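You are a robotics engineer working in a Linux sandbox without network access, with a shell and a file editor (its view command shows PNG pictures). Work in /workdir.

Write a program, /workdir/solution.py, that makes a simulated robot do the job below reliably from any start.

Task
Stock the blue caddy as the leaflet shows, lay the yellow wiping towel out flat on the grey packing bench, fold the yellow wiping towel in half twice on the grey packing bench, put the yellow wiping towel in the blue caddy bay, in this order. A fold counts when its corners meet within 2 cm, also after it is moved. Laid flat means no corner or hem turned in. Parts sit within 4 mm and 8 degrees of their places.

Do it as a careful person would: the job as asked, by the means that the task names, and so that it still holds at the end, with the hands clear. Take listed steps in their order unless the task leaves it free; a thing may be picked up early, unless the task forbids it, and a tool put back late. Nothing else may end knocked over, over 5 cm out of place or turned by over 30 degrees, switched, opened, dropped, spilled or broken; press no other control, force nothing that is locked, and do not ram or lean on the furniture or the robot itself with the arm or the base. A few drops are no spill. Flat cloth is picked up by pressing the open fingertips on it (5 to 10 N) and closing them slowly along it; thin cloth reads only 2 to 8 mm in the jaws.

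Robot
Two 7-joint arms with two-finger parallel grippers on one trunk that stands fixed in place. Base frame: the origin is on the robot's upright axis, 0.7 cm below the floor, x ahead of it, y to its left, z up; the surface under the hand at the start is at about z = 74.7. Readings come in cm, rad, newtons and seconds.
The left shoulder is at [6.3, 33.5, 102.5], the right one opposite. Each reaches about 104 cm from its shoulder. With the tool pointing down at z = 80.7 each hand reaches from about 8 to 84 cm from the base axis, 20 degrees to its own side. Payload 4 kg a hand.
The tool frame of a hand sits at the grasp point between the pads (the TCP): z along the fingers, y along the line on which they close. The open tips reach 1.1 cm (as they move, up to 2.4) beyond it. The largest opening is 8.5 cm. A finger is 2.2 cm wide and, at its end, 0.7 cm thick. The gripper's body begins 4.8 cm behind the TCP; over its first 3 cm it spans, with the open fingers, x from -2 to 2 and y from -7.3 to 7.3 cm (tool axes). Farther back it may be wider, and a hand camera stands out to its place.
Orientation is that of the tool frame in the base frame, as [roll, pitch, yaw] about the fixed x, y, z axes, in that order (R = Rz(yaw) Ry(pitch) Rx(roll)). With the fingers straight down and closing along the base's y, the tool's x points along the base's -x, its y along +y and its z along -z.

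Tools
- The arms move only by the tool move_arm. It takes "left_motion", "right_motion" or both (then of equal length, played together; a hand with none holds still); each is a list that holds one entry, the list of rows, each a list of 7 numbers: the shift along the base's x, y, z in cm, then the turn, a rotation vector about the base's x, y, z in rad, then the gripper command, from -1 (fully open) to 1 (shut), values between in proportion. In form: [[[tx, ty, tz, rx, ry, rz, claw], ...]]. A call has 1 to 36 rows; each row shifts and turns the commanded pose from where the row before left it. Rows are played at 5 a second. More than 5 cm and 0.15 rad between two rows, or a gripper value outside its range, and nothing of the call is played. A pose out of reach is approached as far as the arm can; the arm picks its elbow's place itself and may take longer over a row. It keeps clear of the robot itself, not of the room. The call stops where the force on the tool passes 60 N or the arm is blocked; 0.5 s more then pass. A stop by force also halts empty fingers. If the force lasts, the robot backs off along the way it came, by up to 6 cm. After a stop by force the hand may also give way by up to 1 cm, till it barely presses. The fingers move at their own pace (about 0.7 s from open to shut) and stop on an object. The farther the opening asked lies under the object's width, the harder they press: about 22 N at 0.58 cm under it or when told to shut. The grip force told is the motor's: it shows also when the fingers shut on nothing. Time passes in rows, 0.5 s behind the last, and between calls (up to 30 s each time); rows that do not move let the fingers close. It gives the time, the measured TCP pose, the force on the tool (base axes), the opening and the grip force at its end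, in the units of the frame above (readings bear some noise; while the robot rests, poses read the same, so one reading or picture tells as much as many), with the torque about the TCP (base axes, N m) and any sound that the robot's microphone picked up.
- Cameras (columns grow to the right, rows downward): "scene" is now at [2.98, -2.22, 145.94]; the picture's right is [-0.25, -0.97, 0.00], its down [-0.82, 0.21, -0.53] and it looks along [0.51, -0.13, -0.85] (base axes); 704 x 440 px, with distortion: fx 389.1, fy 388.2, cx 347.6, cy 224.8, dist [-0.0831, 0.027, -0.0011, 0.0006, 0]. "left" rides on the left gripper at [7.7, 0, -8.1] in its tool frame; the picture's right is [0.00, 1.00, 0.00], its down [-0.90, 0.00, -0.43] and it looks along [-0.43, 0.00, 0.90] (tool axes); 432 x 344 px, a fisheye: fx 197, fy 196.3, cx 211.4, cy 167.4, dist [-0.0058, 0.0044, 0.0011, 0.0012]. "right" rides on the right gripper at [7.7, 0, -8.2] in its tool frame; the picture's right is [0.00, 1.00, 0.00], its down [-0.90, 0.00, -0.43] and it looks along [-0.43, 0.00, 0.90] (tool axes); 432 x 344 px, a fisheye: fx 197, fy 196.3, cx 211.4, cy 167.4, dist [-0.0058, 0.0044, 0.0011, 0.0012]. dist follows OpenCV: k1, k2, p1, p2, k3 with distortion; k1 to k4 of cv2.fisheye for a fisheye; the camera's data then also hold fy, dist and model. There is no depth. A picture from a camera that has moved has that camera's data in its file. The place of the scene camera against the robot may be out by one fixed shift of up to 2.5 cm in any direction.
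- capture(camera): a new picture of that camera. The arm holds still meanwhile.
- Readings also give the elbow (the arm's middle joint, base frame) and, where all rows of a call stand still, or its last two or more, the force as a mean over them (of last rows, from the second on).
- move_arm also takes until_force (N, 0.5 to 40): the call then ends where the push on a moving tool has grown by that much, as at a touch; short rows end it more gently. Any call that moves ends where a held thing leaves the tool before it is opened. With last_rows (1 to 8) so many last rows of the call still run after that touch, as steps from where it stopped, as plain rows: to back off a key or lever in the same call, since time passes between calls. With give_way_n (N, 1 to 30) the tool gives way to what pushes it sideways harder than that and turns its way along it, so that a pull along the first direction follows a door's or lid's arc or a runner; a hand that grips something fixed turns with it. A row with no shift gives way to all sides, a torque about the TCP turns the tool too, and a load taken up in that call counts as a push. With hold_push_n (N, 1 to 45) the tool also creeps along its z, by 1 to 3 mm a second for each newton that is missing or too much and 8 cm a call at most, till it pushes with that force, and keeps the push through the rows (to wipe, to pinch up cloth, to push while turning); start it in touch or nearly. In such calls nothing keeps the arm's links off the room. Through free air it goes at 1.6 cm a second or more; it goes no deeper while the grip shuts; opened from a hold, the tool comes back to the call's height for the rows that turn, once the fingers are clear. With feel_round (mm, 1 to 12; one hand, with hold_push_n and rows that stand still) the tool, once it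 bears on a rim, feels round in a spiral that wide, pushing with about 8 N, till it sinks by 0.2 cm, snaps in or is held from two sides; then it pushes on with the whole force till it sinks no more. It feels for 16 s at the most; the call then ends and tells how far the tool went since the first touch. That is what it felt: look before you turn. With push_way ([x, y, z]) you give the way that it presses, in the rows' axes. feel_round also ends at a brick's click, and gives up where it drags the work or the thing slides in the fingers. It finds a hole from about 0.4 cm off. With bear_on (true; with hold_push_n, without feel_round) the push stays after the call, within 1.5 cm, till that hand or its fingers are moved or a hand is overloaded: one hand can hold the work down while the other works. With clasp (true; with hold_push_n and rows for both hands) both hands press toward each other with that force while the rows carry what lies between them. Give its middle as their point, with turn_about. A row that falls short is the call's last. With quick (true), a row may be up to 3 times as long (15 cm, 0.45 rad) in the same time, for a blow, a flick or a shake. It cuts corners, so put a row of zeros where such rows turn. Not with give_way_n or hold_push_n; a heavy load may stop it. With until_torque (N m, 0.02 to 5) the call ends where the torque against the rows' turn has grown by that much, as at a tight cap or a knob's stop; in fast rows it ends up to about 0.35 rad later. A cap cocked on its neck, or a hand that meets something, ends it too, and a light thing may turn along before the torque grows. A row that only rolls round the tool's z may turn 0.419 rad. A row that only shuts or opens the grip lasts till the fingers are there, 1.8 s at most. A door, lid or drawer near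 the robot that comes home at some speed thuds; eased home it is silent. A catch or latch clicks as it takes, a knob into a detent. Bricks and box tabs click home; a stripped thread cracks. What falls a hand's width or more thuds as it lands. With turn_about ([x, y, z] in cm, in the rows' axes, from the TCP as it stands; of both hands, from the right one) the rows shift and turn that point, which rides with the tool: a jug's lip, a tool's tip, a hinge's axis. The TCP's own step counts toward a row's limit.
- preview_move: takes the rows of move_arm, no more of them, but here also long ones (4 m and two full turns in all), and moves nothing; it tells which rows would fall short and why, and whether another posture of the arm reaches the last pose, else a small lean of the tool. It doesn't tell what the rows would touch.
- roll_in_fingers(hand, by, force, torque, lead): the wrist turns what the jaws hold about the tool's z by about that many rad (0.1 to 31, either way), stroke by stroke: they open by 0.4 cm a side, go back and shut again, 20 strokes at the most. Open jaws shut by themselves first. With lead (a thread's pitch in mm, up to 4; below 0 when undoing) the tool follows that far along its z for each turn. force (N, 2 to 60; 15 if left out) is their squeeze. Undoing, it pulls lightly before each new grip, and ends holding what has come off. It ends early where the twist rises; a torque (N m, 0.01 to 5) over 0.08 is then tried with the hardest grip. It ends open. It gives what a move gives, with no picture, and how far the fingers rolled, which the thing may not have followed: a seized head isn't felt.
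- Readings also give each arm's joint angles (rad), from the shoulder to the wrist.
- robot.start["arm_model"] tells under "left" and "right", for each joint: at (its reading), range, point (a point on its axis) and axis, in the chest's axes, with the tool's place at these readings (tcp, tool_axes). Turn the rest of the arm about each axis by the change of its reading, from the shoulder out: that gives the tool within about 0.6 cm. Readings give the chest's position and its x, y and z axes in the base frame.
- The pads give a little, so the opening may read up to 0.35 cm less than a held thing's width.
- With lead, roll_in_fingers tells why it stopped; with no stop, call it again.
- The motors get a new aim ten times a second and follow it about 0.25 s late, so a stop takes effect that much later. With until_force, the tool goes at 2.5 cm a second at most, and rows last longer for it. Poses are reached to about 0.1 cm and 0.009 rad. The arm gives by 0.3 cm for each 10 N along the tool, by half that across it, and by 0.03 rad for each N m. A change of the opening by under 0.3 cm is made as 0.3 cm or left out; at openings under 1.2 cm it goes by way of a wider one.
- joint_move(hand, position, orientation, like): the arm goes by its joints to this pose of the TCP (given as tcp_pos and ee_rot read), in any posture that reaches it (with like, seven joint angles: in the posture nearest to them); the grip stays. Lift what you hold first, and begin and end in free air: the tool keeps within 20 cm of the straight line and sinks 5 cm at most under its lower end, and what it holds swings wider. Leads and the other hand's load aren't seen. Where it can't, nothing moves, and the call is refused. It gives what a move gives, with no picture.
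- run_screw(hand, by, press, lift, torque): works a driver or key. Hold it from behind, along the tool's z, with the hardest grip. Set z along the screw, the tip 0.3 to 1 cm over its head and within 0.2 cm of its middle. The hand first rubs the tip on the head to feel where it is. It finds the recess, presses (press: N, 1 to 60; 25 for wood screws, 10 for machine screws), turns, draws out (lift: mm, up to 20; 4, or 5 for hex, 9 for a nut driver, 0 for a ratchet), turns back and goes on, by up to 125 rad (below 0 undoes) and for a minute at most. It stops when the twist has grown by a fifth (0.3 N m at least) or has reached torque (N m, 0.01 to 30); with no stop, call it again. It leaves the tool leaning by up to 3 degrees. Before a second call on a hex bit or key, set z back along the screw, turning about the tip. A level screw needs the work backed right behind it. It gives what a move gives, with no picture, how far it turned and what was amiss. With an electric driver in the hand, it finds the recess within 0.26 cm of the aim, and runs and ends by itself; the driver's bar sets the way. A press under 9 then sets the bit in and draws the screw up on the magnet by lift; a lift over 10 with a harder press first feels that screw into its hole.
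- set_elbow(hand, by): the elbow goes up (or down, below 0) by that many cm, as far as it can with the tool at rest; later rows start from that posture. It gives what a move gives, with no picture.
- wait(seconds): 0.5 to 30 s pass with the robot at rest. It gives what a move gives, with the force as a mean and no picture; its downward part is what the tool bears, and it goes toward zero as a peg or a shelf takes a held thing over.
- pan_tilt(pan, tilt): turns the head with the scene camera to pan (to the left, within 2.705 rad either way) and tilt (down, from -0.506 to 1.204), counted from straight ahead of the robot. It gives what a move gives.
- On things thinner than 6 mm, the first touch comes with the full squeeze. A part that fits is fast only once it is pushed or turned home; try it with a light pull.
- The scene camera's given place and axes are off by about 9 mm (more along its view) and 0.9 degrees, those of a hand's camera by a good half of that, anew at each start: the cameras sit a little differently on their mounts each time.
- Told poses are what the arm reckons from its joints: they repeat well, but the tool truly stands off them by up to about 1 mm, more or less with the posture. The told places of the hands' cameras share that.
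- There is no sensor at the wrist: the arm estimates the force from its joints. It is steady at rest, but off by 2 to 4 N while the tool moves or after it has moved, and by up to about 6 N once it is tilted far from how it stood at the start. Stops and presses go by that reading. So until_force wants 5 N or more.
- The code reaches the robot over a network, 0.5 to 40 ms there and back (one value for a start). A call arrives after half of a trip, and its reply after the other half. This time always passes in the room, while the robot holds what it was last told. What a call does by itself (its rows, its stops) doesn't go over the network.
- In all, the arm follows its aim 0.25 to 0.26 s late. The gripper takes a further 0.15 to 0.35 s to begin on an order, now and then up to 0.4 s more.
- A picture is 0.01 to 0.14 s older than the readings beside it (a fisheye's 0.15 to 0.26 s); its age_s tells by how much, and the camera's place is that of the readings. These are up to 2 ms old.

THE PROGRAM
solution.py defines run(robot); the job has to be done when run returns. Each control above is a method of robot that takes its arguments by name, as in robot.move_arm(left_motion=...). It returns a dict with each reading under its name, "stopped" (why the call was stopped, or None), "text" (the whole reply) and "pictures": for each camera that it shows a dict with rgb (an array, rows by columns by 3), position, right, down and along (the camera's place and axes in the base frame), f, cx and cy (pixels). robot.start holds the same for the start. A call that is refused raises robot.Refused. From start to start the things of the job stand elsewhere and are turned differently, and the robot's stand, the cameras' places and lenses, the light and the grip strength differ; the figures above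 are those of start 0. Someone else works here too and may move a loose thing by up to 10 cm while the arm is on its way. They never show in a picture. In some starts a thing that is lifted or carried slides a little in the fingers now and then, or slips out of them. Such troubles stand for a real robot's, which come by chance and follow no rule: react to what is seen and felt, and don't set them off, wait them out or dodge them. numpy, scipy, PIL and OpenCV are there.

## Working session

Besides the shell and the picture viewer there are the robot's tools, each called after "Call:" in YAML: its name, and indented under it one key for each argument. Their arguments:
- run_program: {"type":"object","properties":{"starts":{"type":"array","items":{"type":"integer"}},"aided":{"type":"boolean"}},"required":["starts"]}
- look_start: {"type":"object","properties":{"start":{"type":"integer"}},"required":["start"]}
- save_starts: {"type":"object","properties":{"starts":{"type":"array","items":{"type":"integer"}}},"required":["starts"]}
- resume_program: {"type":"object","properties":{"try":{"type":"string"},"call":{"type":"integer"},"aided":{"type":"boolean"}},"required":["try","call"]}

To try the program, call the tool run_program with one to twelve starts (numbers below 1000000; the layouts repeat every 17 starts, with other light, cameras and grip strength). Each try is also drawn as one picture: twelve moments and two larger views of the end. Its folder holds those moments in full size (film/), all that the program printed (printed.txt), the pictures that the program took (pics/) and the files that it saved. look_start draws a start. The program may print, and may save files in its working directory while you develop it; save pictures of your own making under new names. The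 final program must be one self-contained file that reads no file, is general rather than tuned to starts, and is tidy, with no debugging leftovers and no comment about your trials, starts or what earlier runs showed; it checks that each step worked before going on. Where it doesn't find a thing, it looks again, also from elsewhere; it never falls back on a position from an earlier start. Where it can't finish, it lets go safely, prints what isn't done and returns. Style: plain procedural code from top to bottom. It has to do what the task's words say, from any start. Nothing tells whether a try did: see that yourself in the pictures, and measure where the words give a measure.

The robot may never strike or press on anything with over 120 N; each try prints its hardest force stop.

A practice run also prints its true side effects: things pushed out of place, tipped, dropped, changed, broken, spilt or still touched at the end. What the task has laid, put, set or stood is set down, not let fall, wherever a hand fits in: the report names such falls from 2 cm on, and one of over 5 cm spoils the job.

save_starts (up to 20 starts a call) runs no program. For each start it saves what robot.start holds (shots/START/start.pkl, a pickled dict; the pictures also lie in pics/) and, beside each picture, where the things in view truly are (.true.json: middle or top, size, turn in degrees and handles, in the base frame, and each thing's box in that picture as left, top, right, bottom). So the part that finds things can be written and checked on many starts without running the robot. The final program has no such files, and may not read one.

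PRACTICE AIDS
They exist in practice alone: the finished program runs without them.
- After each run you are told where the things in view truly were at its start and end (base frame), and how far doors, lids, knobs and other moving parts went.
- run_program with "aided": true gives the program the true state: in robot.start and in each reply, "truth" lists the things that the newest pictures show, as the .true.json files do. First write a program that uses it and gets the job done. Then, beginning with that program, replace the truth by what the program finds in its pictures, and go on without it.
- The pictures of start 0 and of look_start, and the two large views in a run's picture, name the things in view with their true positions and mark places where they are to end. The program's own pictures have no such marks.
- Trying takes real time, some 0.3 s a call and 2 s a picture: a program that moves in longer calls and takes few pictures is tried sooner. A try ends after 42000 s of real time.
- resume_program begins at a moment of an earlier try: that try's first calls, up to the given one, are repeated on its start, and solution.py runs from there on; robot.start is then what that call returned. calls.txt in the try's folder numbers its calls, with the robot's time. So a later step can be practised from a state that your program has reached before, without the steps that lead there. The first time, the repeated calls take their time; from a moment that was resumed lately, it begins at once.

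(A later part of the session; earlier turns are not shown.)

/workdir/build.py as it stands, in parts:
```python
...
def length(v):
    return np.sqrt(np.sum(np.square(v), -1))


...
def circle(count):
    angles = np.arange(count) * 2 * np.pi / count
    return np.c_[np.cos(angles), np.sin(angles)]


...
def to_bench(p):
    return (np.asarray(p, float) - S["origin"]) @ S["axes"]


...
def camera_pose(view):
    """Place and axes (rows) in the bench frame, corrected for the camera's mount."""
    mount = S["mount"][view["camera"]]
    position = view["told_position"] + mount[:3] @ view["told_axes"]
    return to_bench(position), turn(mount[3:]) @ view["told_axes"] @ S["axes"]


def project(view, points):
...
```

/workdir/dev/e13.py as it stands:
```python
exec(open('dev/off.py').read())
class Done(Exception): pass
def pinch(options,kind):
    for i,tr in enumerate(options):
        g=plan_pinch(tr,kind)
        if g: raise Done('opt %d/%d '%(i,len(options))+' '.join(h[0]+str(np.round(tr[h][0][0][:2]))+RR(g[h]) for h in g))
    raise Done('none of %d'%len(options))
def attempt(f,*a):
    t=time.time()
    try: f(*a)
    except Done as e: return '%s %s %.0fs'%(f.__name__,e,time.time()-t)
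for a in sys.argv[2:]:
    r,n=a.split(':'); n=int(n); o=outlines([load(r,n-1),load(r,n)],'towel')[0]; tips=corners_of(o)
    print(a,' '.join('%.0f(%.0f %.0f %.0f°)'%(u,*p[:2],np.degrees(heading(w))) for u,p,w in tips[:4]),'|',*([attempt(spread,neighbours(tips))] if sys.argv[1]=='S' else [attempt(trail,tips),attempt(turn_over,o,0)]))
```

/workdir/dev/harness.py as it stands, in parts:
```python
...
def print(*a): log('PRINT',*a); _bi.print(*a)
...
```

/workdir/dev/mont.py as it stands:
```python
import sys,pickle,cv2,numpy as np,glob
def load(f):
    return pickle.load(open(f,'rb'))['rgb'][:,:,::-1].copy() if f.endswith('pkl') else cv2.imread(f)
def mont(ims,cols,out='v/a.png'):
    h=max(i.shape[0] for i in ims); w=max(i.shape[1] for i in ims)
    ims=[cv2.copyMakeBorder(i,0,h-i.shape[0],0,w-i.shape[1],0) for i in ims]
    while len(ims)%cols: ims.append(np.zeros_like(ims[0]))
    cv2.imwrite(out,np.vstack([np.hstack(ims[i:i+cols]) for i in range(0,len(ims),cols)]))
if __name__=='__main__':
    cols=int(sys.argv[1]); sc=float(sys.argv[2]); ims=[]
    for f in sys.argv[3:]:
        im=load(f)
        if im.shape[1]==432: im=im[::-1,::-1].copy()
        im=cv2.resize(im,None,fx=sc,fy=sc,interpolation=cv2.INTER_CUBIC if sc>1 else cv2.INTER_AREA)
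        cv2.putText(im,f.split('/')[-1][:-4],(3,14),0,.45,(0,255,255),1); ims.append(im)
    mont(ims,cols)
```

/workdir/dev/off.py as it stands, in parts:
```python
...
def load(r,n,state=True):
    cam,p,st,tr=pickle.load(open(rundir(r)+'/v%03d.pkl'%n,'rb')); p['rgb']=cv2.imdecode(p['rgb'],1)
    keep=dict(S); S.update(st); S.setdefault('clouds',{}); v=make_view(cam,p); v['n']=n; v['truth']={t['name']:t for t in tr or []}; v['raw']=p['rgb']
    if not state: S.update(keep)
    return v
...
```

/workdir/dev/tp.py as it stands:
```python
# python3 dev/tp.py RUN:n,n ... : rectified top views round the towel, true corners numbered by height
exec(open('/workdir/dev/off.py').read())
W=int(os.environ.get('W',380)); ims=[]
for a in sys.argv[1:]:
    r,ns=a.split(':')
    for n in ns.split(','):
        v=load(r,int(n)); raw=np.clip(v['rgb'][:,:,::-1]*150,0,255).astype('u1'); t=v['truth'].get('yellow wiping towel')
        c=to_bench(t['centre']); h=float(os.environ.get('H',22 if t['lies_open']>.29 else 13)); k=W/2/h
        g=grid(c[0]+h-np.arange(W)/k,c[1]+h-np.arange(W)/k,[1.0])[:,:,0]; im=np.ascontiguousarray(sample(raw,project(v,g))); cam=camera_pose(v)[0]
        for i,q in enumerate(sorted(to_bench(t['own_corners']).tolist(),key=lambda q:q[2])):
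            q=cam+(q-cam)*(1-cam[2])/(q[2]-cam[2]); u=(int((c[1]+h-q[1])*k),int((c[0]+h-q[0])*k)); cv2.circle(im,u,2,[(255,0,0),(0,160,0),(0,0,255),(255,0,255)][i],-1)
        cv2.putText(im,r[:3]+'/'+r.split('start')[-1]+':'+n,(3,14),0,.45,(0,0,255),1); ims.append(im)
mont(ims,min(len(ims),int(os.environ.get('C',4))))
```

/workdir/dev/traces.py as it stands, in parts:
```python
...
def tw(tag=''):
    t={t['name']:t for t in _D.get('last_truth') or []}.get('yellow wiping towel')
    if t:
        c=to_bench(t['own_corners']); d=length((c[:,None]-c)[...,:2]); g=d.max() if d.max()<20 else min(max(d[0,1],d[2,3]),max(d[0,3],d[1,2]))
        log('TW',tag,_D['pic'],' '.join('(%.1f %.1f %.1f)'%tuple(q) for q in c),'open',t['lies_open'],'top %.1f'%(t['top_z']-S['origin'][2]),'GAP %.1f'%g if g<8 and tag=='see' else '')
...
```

View /workdir/v/a.png

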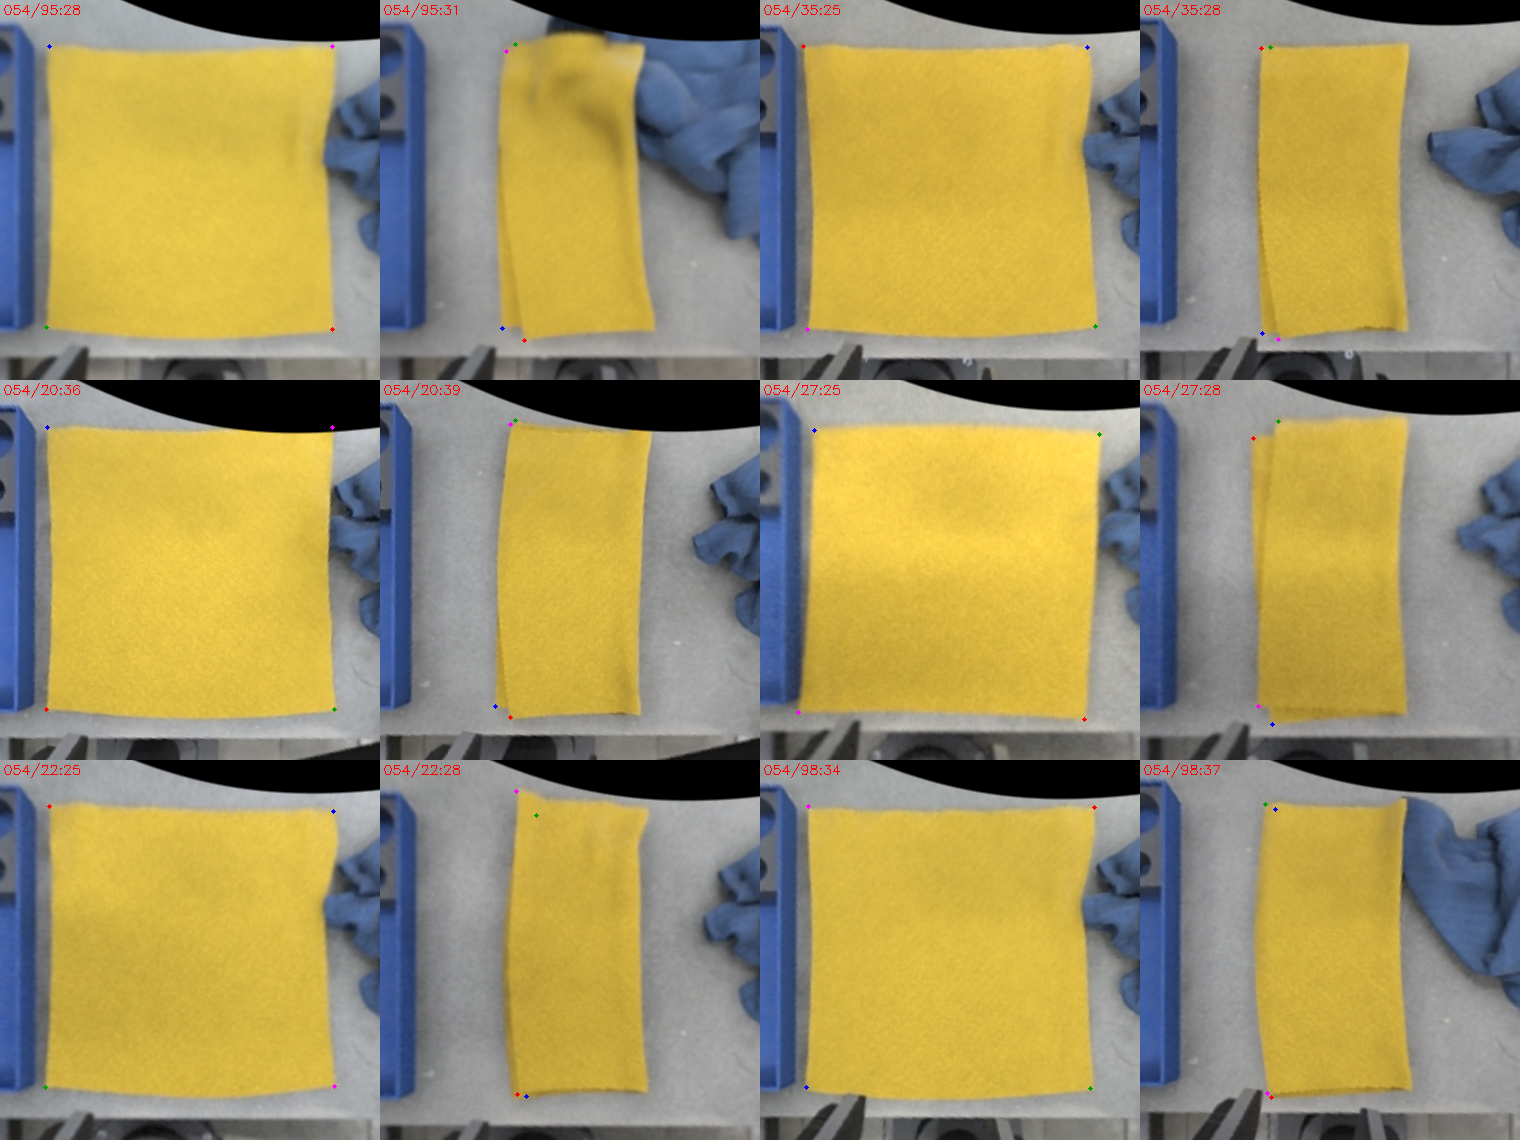

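```bash
cd /workdir && grep -H CLOSE runs/054_*/log.txt | cut -c6-; cat > dev/cl.py <<'E'
# python3 dev/cl.py RUN:n,n ... : raw crops round the true open corner, true corners marked
exec(open('/workdir/dev/off.py').read())
W=int(os.environ.get('W',380)); ims=[]
for a in sys.argv[1:]:
    r,ns=a.split(':')
    for n in ns.split(','):
        v=load(r,int(n)); raw=np.clip(v['rgb'][:,:,::-1]*150,0,255).astype('u1'); t=v['truth'].get('yellow wiping towel')
        c=to_bench(t['own_corners']); c=c[np.argsort(c[:,2])]; m=c.mean(0); d=length(camera_pose(v)[0]-m); Z=197*float(os.environ.get('Z',11))/d
        u,w=project(v,m); k=W/Z; M=np.array([[k,0,W/2-k*u],[0,k,W/2-k*w]])
        im=cv2.warpAffine(raw,M,(W,W),flags=cv2.INTER_CUBIC); cv2.putText(im,r[:3]+'/'+r.split('start')[-1]+':'+n+' d%.0f'%d,(3,14),0,.45,(0,0,255),1)
        for i,q in enumerate(project(v,c)): cv2.circle(im,tuple(int(x) for x in M@[*q,1]),2,[(255,0,0),(0,160,0),(0,0,255),(255,0,255)][i],-1)
        ims.append(im)
mont(ims,min(len(ims),int(os.environ.get('C',4))))
E
rm -f v/a.png; python3 dev/cl.py 054_start42:36,37,38,39 054_start46:33,34,35,36 054_start32:36,37,38,39
```

```text
054_start20/log.txt:CLOSE 44 45 46 47
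054_start22/log.txt:CLOSE 33 34 35 36
054_start22/log.txt:CLOSE 40 41 42 43
054_start23/log.txt:CLOSE 36 37 38 39
054_start23/log.txt:CLOSE 43 44 45 46
054_start27/log.txt:CLOSE 33 34 35 36
054_start27/log.txt:CLOSE 40 41 42 43
054_start32/log.txt:CLOSE 36 37 38 39
054_start32/log.txt:CLOSE 43 44 45
054_start35/log.txt:CLOSE 33 34 35 36
054_start35/log.txt:CLOSE 40 41 42 43
054_start42/log.txt:CLOSE 36 37 38 39
054_start42/log.txt:CLOSE 43 44 45 46
054_start46/log.txt:CLOSE 33 34 35 36
054_start46/log.txt:CLOSE 40 41 42 43
054_start95/log.txt:CLOSE 36 37 38 39
054_start98/log.txt:CLOSE 42 43 44 45
054_start98/log.txt:CLOSE 49 50 51 52
```

View /workdir/v/a.png

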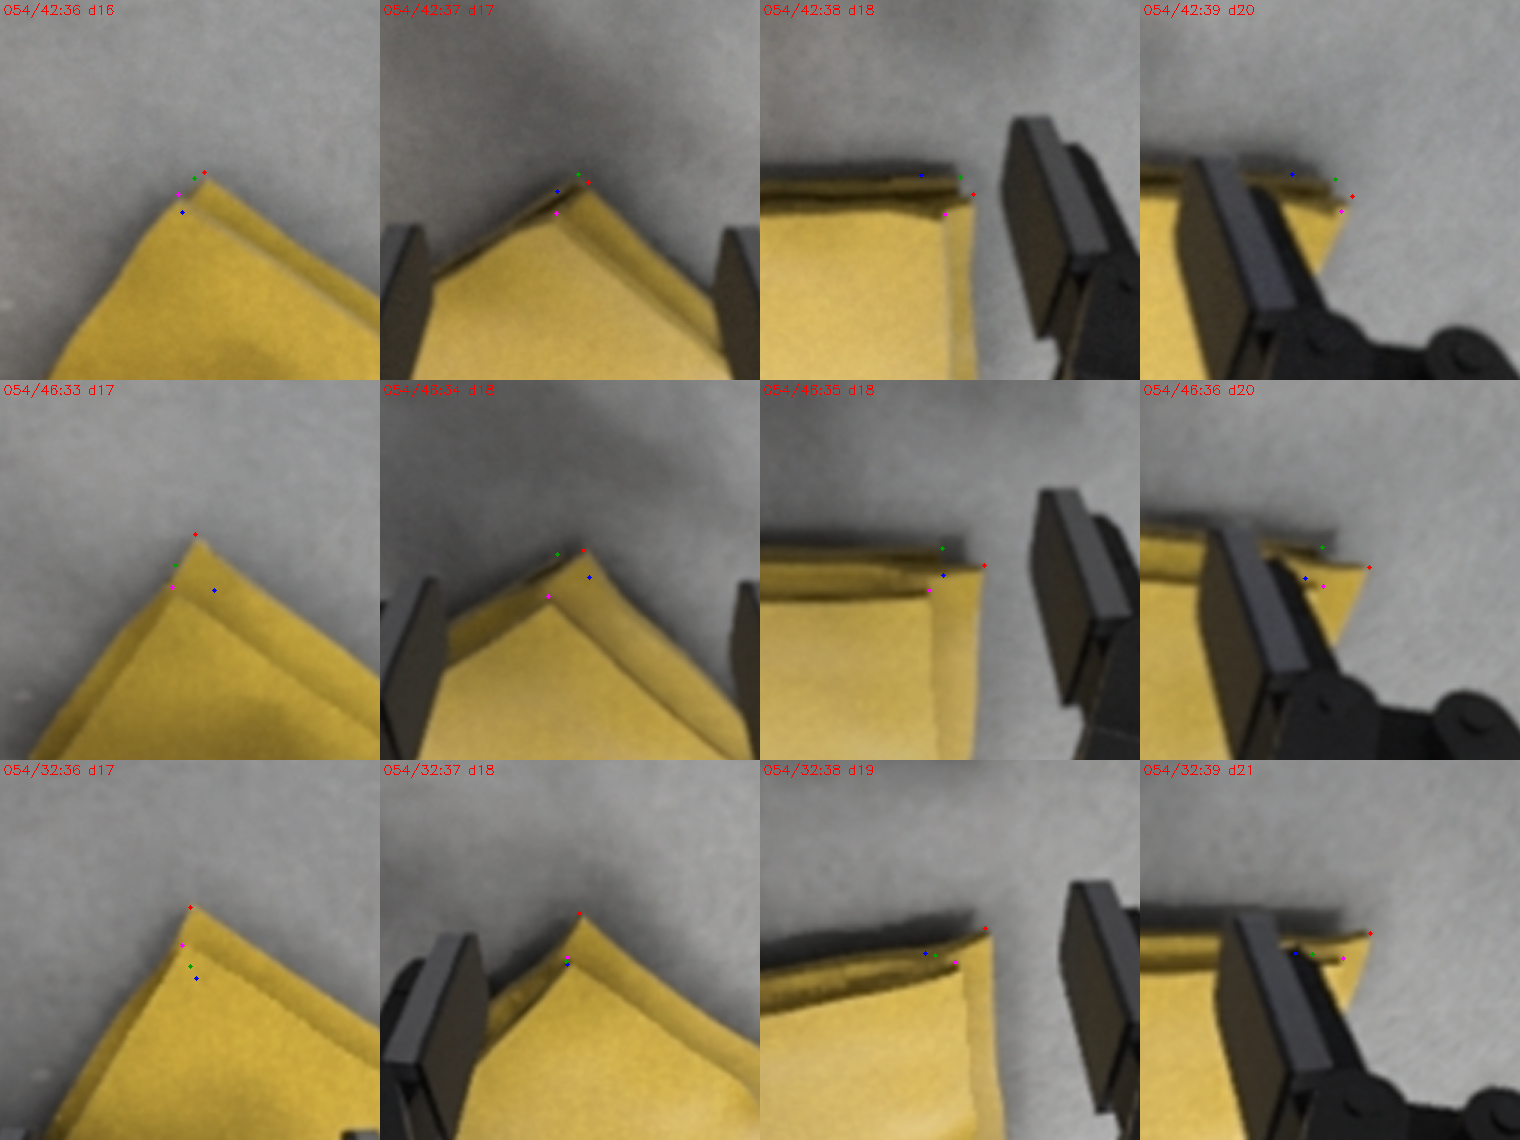

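```bash
cd /workdir && rm -f v/a.png; python3 dev/tp.py 054_start46:31,38 054_start98:40,47 054_start32:34,41 054_start42:34,41 054_start23:34,41 054_start27:31,38; python3 - <<'E'
exec(open('/workdir/dev/off.py').read())
v=load('054_start46',39); print(v['truth']['yellow wiping towel']); print([k for k in v['truth']])
E
grep -n "" runs/054_start46/log.txt | sed -n '/>> stow/,/RES st/p' | cut -c1-160
```

```text
{'name': 'yellow wiping towel', 'centre': [39.8, 33.8, 76.1], 'corners': [[30.8, 40.1, 75.8], [33.1, 24.3, 76.9], [49.2, 27.0, 76.6], [46.2, 42.9, 77.1]], 'top_z': 78.3, 'own_corners': [[49.1, 27.1, 75.8], [49.2, 27.0, 76.6], [49.1, 29.6, 76.8], [47.8, 26.7, 75.2]], 'lies_open': 0.25}
['soda wash bottle', 'top-up water bottle', 'terminal grease tub', 'bulb hydrometer', 'spare fuse tube', 'plus post adapter', 'minus post adapter', 'terminal brush', 'yellow wiping towel', 'grey packing bench', 'blue caddy bay', 'supplies stand', 'blue call-out caddy', 'blue work t-shirt']
220:>> stow at call 172
221:= plan_pinch -> {left:R(90,-0,0)} [0.1s]
222:#173 move_ t448 l [-5.96 10.03 29.97] R(-210,0,-0) F [-1 -1 -1] w 5.67 q3 1.25 ey 1.41 
223:#174 joint t452 l [ 1.04 -28.11 16.35] R(86,0,0) F [ 0 0 -1] w 5.67 q3 -0.02 ey -9.42 
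224:#175 pic 37 left
225:#176 move_ t454 l [ 0.98 -28.01 5.41] R(85,-0,-0) F [ 0 -1 -1] w 5.67 q3 -0.03 ey -12.23 
226:#177 move_ t457 l [ 1.04 -28.06 3.25] R(86,-0,-1) F [-1 0 2] w 5.72 q3 -0.02 ey -12.96 {until_force:6}
227:#178 move_ t460 l [ 1.92 -28.12 3.24] R(86,-0,-1) F [ 1 -1 8] w 4.45 q3 -0.03 ey -12.89 {hold_push_n:8}
228:#179 move_ t462 l [ 2.44 -28.18 3.44] R(86,-0,-1) F [-1 0 9] w 2.88 q3 -0.03 ey -12.82 {hold_push_n:8}
229:#180 move_ t465 l [ 2.91 -28.26 3.57] R(86,0,-0) F [-4 0 9] w 1.65 q3 -0.03 ey -12.90 {hold_push_n:8}
230:#181 move_ t468 l [ 3.91 -28.34 3.96] R(86,-0,-0) F [-5 -2 10] w 1.05 q3 -0.04 ey -12.61 {hold_push_n:8}
231:#182 move_ t468 l [ 3.91 -28.34 3.97] R(86,-0,-0) F [-5 -2 10] w 1.05 q3 -0.04 ey -12.61 
232:RES pinch l 1.05
233:#183 move_ t476 l [-12.35 -22.63 4.18] R(37,-0,0) F [-2 -2 2] w 0.88 q3 -0.29 ey -7.60 
234:#184 move_ t484 l [-5.37 -0.02 5.65] R(0,0,40) F [-2 -1 -3] w 0.85 q3 -0.19 ey -8.44 
235:#185 move_ t487 l [-5.25 5.76 4.61] R(0,0,1) F [1 2 4] w 0.80 q3 -0.50 ey 14.56 
236:#186 move_ t492 l [-5.45 5.51 7.99] R(0,0,0) F [-1 -1 -1] w 3.45 q3 -0.61 ey 15.50 
237:#187 move_ t493 l [-5.26 5.65 19.28] R(0,0,0) F [-1 0 -1] w 3.45 q3 -0.82 ey 14.22 
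238:= stow -> None [0.4s]
239:#188 move_ t499 l [-17.94 2. 25.06] R(-190,-15,-0) F [-1 -1 -2] w 3.45 q3 -0.60 ey -13.34 
240:#189 pic 38 left
241:#190 joint t502 l [-6. 10.02 29.9 ] R(-210,-0,0) F [-1 -1 -1] w 3.45 q3 -0.01 ey 7.14 
242:#191 pic 39 scene
243:TW see 39 (1.7 -8.4 1.4) (1.8 -8.6 2.2) (2.2 -6.0 2.4) (0.4 -8.6 0.8) open 0.25 top 3.9 GAP 3.2
244:QUAD 256.72 (-14.7 -7.8) (2.1 -8.3) (1.8 8.4) (-13.4 7.9)
245:RES st x(-0.1 -0.0 -2.6) y(1.4 1.4 1.9) z(0.8 1.4 2.2 2.4) GAP 3.2
```

View /workdir/v/a.png

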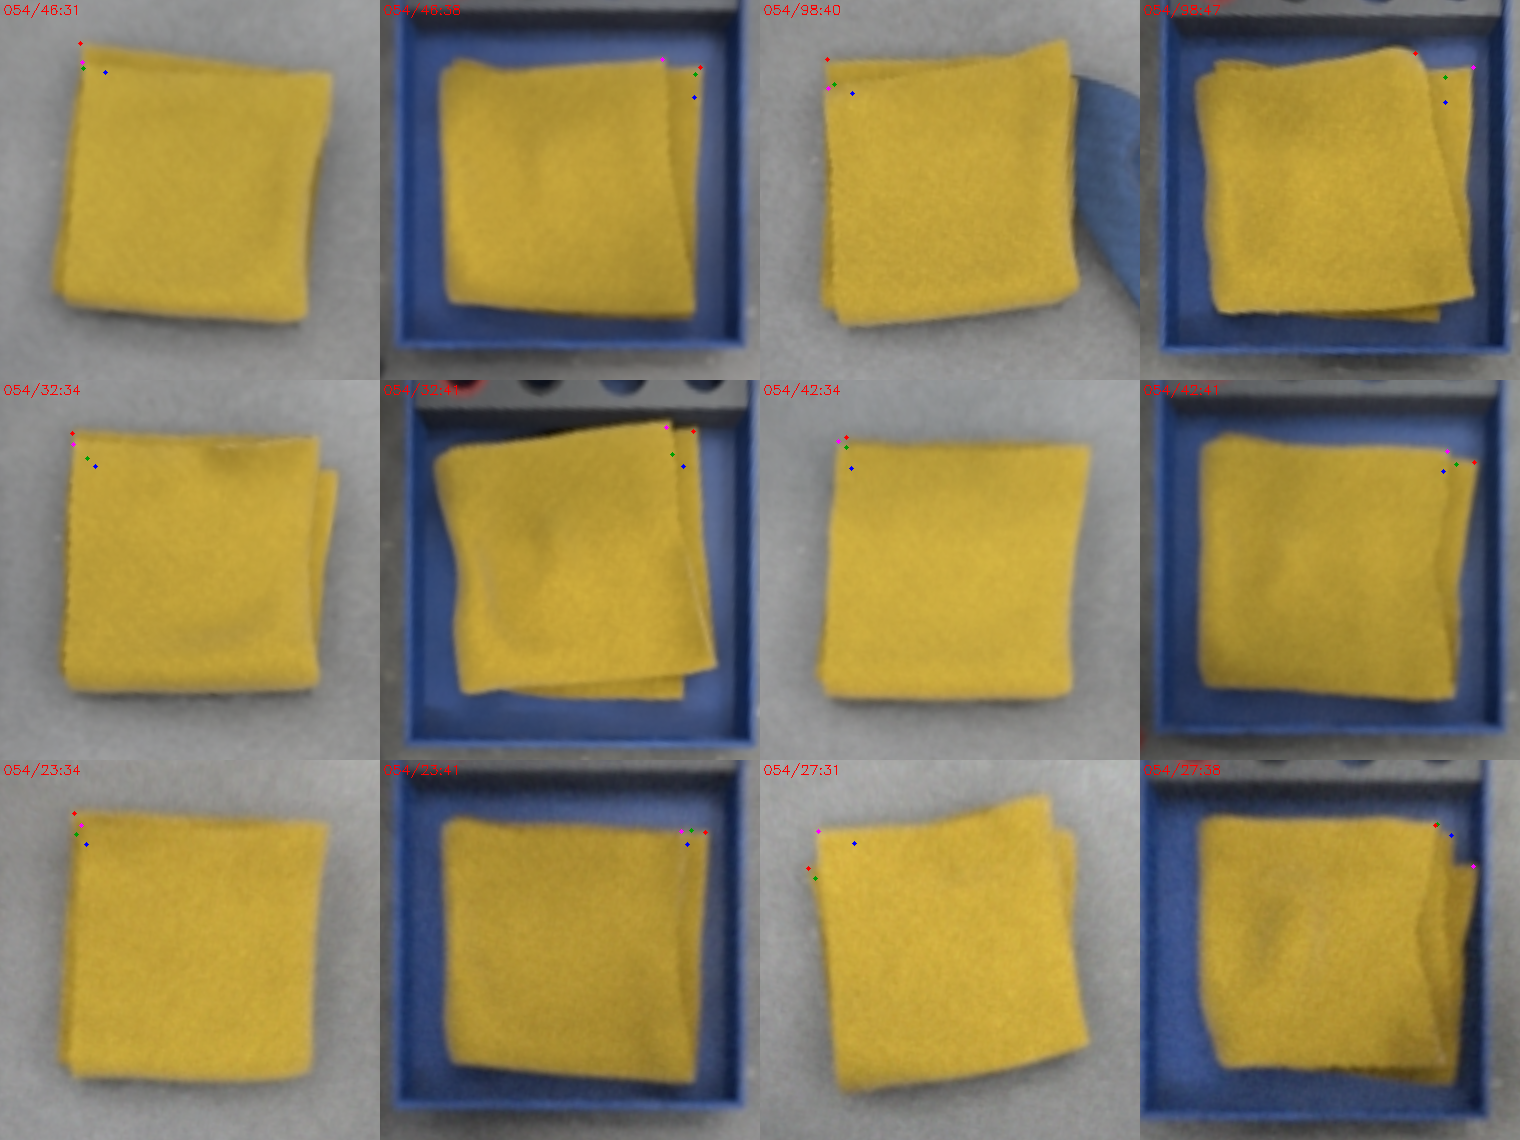

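```bash
cd /workdir
for r in runs/038* runs/046* runs/045*; do echo $r; grep -h "RES\|^TW" $r/log.txt | cut -c1-150 | tail -14; done; grep -H "RES f1\|RES dict\|RES f2\|RES st" runs/047*/log.txt | cut -c6-150 | grep -B1 -A2 "f1"
```

```text
runs/038_start16
TW see pic 2 (13.8 -19.8 0.3) (15.0 -19.1 1.3) (15.4 -20.4 1.3) (14.6 -20.6 0.8) open 0.27 top 3.43
TW pinch pic 4 (14.6 -19.8 0.3) (15.7 -19.1 1.3) (16.2 -20.4 1.3) (15.4 -20.6 0.8) open 0.24 top 3.93
TW carry pic 5 (3.7 -32.3 0.3) (4.2 -32.6 1.6) (3.7 -34.0 1.3) (3.2 -33.3 0.8) open 0.24 top 4.93
TW carry pic 6 (2.0 -23.0 0.3) (2.4 -23.5 1.6) (1.3 -24.6 1.3) (1.2 -23.8 0.8) open 0.22 top 9.13
TW carry pic 7 (2.9 -17.4 0.3) (3.4 -17.4 1.6) (2.3 -18.7 0.9) (2.1 -18.2 0.5) open 0.22 top 8.53
TW carry pic 8 (2.9 -10.5 3.9) (3.3 -10.5 6.4) (2.0 -10.9 6.8) (1.9 -10.7 5.5) open 0.21 top 6.83
TW carry pic 9 (2.7 -7.8 0.8) (3.1 -7.8 2.1) (2.1 -9.2 1.8) (1.9 -8.8 1.3) open 0.25 top 4.73
TW see pic 11 (2.8 -7.8 0.8) (3.1 -7.8 2.1) (2.1 -9.3 1.8) (1.9 -8.8 1.3) open 0.26 top 4.43
runs/046_start15
RES ('041_start15',155),dict()
RES f1 far (-0.3 1.4) near (-0.5 1.1)
RES pinch l 0.85 r 1.41
TW see 4 (16.4 -21.5 2.1) (14.7 -22.8 2.8) (16.0 -22.1 0.4) (15.5 -20.9 1.2) open 0.27 top 4.3 GAP 2.2
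RES f2 x(-0.5 0.4 -1.3) y(1.3 0.7 -0.7) z(0.4 1.2 2.1 2.8) GAP 2.2
RES pinch l 1.04
TW see 7 (2.6 -9.0 2.6) (1.5 -6.5 2.8) (2.0 -8.9 0.9) (3.3 -8.7 1.8) open 0.26 top 4.7 GAP 2.9
RES st x(-0.2 0.1 -2.3) y(1.3 0.5 -0.6) z(0.9 1.8 2.6 2.8) GAP 2.9
runs/045_start15
RES ('041_start15',155),dict()
RES before 2 x(-0.3 -34.0 -33.5) y(1.4 1.3 0.2) z(0.4 1.1 0.9 0.4)
RES pinch l 0.81 r 1.33
RES r R(90,16,0) l R(-90,-0,0)
RES pinch 4 x(-0.4 -28.6 -28.5) y(1.4 1.0 -0.5) z(0.4 1.1 1.4 0.7) 1.33 0.81
RES laid 6 x(-0.5 -6.5 -6.3) y(1.4 0.9 -0.6) z(0.4 1.1 2.9 2.3) 1.07 0.81
!! CRASH Traceback (most recent call last): File "solution.py", line 2038, in run try: _run(_Robot(robot)) ~~~~^^^^^^^^^^^^^^^ File "solution.py", lin
047_start24/log.txt:RES dict(skew=6,wz=2.1,stip=0.7,deep=3.8)
047_start24/log.txt:RES f1 far (0.3 0.4) near (0.2 1.2)
047_start24/log.txt:RES f2 x(0.2 2.6 1.1) y(0.4 1.0 -0.0) z(0.3 0.9 1.2 2.0) GAP 2.8
047_start24/log.txt:RES st x(0.3 1.9 0.3) y(0.7 1.3 0.7) z(0.8 1.3 1.6 2.6) GAP 2.3
047_start25/log.txt:RES dict(skew=3,wz=2.1,stip=0.7,deep=3.2)
047_start25/log.txt:RES f1 far (0.0 0.5) near (-0.1 0.9)
047_start25/log.txt:RES f2 x(0.1 1.3 -0.4) y(0.5 0.7 0.3) z(0.4 1.0 1.9 2.2) GAP 1.7
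047_start25/log.txt:RES st x(0.2 0.8 -0.8) y(0.7 0.9 0.5) z(0.9 1.4 2.3 2.6) GAP 1.6
047_start26/log.txt:RES dict(skew=9,wz=2.4,stip=0,deep=4.4)
047_start26/log.txt:RES f1 far (0.4 0.8) near (0.7 0.2)
047_start26/log.txt:RES f2 x(0.6 1.8 0.4) y(0.9 1.2 0.3) z(0.4 1.1 1.9 3.2) GAP 2.2
047_start26/log.txt:RES st x(0.2 0.3 -1.5) y(0.8 1.2 0.5) z(1.1 2.0 2.6 3.6) GAP 1.9
--
047_start31/log.txt:RES dict(skew=3,wz=2.4,stip=0,deep=3.2)
047_start31/log.txt:RES f1 far (-0.2 0.5) near (-0.2 0.8)
047_start31/log.txt:RES f2 x(-0.2 1.5 -1.2) y(0.5 1.2 -0.1) z(0.4 0.9 2.0 3.6) GAP 3.0
047_start31/log.txt:RES st x(-0.2 0.6 -2.5) y(0.3 0.4 -0.4) z(0.9 1.5 2.5 4.1) GAP 3.1
```

```bash
cd /workdir && for s in 28 49 27; do echo == $s; sed -n '/>> fold_first/,/RES f1/p' runs/054_start$s/log.txt | grep -v "hold_push\|until_force\|pic" | cut -c1-420 | head -12; done; tail -5 runs/054_start95/log.txt | cut -c1-400; cat dev/e9.py
```

```text
== 28
>> fold_first at call 146
= plan_pinch -> {left:R(90,-16,0) right:R(90,-24,0)} [1.1s]
#147 move_ t362 l [-6.01 10. 29.91] R(-210,-0,0) F [-2 -2 0] w 5.00 q3 0.77 ey 10.25 r [-14.95 -66.35 33.99] R(-201,0,0) F [ 0 1 -1] w 4.96 q3 -2.06 ey -43.73 
#148 move_ t364 l [ 0.15 -14.29 16.62] R(-255,-16,-0) F [-2 -1 -1] w 5.00 q3 0.34 ey 1.67 
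#149 move_ t367 r [ 0.28 -44.38 16.55] R(-254,-24,0) F [-1 0 0] w 4.96 q3 -1.84 ey -20.46 
#151 move_ t369 l [ 0.2 -14.17 5.58] R(-255,-16,-0) F [-2 0 0] w 5.00 q3 0.21 ey -0.49 r [ 0.26 -44.58 5.67] R(-255,-24,-0) F [0 0 0] w 4.96 q3 -1.94 ey -18.89 
!! NOTE 156 stopped in row 6 (right hand): the held thing left the tool; the commanded pose is now the measured one
#157 move_ t391 l [ 0.11 -14.18 2.94] R(-255,-16,0) F [-1 -2 2] w 0.41 q3 0.14 ey -0.10 r [ 0.11 -44.61 2.89] R(-255,-24,-0) F [-1 0 0] w 0.53 q3 -1.96 ey -18.44 
RES pinch l 0.41 r 0.53
#158 move_ t400 l [-15.02 -16.93 21.84] R(-194,-16,-0) F [-2 -2 -1] w 0.41 q3 0.81 ey 2.82 r [ 12.46 -23.55 21.83] R(-194,-24,0) F [ 0 0 -1] w 0.53 q3 -2.65 ey -28.58 
#159 move_ t403 l [-16.85 -15.97 19.53] R(-180,-16,-0) F [-1 -2 1] w 0.41 q3 0.87 ey 0.60 r [ 13.28 -15.94 19.58] R(-180,-24,-0) F [-2 0 1] w 0.53 q3 -2.94 ey -29.28 
#160 move_ t410 l [-17.07 -36.4 4.11] R(-180,-16,-0) F [-2 0 -1] w 0.41 q3 0.38 ey -17.44 r [ 13.19 -36.47 4.02] R(-180,-24,0) F [-1 1 0] w 0.53 q3 -2.72 ey -33.76 
== 49
>> fold_first at call 119
= plan_pinch -> {right:R(90,-8,0) left:R(90,-0,0)} [0.4s]
#120 move_ t296 l [-6.01 10.01 29.99] R(-210,0,0) F [0 0 1] w 5.04 q3 -0.18 ey 12.85 r [ 1.94 -58.01 34.05] R(-182,0,-0) F [ 2 -1 2] w 5.04 q3 -1.99 ey -42.70 
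#121 move_ t298 l [ 0.57 -13.85 16.42] R(-259,0,0) F [1 1 0] w 5.04 q3 -0.40 ey 4.39 
#122 move_ t302 r [ 0.28 -43.75 16.51] R(-260,-8,0) F [0 0 0] w 5.04 q3 -1.70 ey -24.28 
#124 move_ t304 l [ 0.59 -13.83 5.29] R(-260,-0,-0) F [0 1 0] w 5.04 q3 -0.35 ey 2.97 r [ 0.32 -43.92 5.56] R(-260,-8,-0) F [0 1 1] w 5.04 q3 -1.86 ey -22.06 
#130 move_ t328 l [ 0.72 -13.9 2.73] R(-260,-1,-0) F [ 3 -2 7] w 0.64 q3 -0.34 ey 2.37 r [ 0.19 -43.92 2.91] R(-259,-8,-0) F [-1 0 8] w 0.67 q3 -1.90 ey -21.62 
RES pinch l 0.64 r 0.67
#131 move_ t336 l [-14.78 -16.4 20.99] R(-192,-0,0) F [0 0 0] w 0.45 q3 -0.17 ey 2.65 r [ 13. -22.14 21.41] R(-192,-8,0) F [1 1 1] w 0.45 q3 -2.45 ey -29.96 
#132 move_ t342 l [-16.38 -15.7 18.88] R(-181,0,0) F [2 2 0] w 0.45 q3 -1.40 ey 15.08 r [ 13.76 -15.79 19.14] R(-180,-8,-0) F [2 0 1] w 0.45 q3 -2.56 ey -28.49 
#133 move_ t343 l [-16.37 -16.04 18.39] R(-181,0,0) F [2 1 0] w 0.45 q3 -1.39 ey 14.73 r [ 13.74 -16.3 18.32] R(-180,-8,0) F [0 0 1] w 0.45 q3 -2.55 ey -28.26 
!! NOTE 133 left hand out of reach, approached as far as the arm can: row 2 (row 2: the arm would meet the other arm; short by 0.4 cm and 0.0 rad)
== 27
>> fold_first at call 118
= plan_pinch -> None [1.0s]
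= plan_pinch -> None [1.0s]
= plan_pinch -> {right:R(90,-0,0) left:R(90,-0,0)} [0.2s]
#119 move_ t317 l [-6.01 10.05 29.9 ] R(-210,-0,0) F [ 2 -1 -1] w 5.08 q3 0.90 ey 0.56 r [-45.01 -81.78 34.03] R(-221,1,0) F [ 0 0 -1] w 4.96 q3 -1.43 ey -76.86 
#120 move_ t322 l [ 13.42 -28.64 16.31] R(8,0,0) F [ 1 -2 0] w 5.08 q3 0.17 ey -14.25 
#121 joint t332 r [-16.59 -27.37 16.39] R(8,-0,0) F [ 0 -1 0] w 4.96 q3 -0.44 ey -44.47 
#123 move_ t334 l [ 13.28 -28.65 5.33] R(8,0,-0) F [ 1 0 -1] w 5.08 q3 0.14 ey -15.34 r [-16.6 -27.33 5.4 ] R(8,0,0) F [ 0 -2 0] w 4.96 q3 -0.39 ey -44.06 
!! NOTE 128 stopped in row 5 (right hand): the held thing left the tool; the commanded pose is now the measured one
#129 move_ t356 l [ 13.35 -28.58 2.97] R(9,0,-0) F [1 1 2] w 0.71 q3 0.15 ey -15.85 r [-16.5 -27.47 2.95] R(8,1,0) F [ 0 -1 3] w 0.48 q3 -0.39 ey -44.11 
RES pinch l 0.71 r 0.48
#130 move_ t363 l [ 13.86 -15.89 19.25] R(0,0,-0) F [ 4 -1 0] w 0.44 q3 0.13 ey -6.72 r [-16.39 -16.04 19.46] R(0,6,4) F [ 0 0 -1] w 0.48 q3 -0.40 ey -37.81 
RES pinch l 0.93
#211 move_ t550 l [-16.9 -28.32 4.09] R(73,-8,0) F [ 0 -1 2] w 0.75 q3 -0.42 ey -8.06 
#212 move_ t557 l [-5.27 -5.98 7.63] R(1,-8,40) F [-1 0 -1] w 0.72 q3 -0.39 ey -9.19 
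#213 move_ t562 l [-5.14 5.85 4.73] R(0,-8,1) F [3 2 3] w 0.64 q3 -0.68 ey 14.80 
!! CRASH "solution.py", line 1964, in f try: r=g(*a,**k) ~^^^^^^^^ File "solution.py", line 1892, in stow release(["left"], 3.4) ~~~~~~~^^^^^^^^^^^^^^^ File "solution.py", line 1633, in release glide(paths, step=1.0) ~~~~~^^^^^^^^^^^^^^^^^ File "solution.py", line 369, in glide stopped = command("move_arm", **{h + "_motion": [rows[h][first:first + 36]] for h in paths}, **options) File "solution.py
exec(open('dev/e13.py').read().split('for a in')[0])
def poly(c):
    p=np.c_[np.array(c+c[:1],float),np.zeros(len(c)+1)]; al=np.r_[0,np.cumsum(length(np.diff(p,axis=0)))]
    return np.transpose([np.interp(np.arange(0,al[-1],CELL),al,k) for k in p.T])
def rect(a,b,c,d): return poly([(a,c),(b,c),(b,d),(a,d)])
for st in map(int,sys.argv[1:]):
    staged(st); S.update(b1=.93,skew=15,f=6,over=.9,side=.3,wz=2.5,pat=5,deep=3.4,stip=1)
    r=[attempt(fold_first,rect(-17.5,16,-46.5,-13)),attempt(fold_second,rect(-17.7,15.9,-38,-21.5)),attempt(stow,rect(0,16.5,-38,-21.5))]
    print(st,*[x.split()[2].split('/')[0] if 'opt' in x else 'NONE' for x in r],end='; ',flush=True)
```

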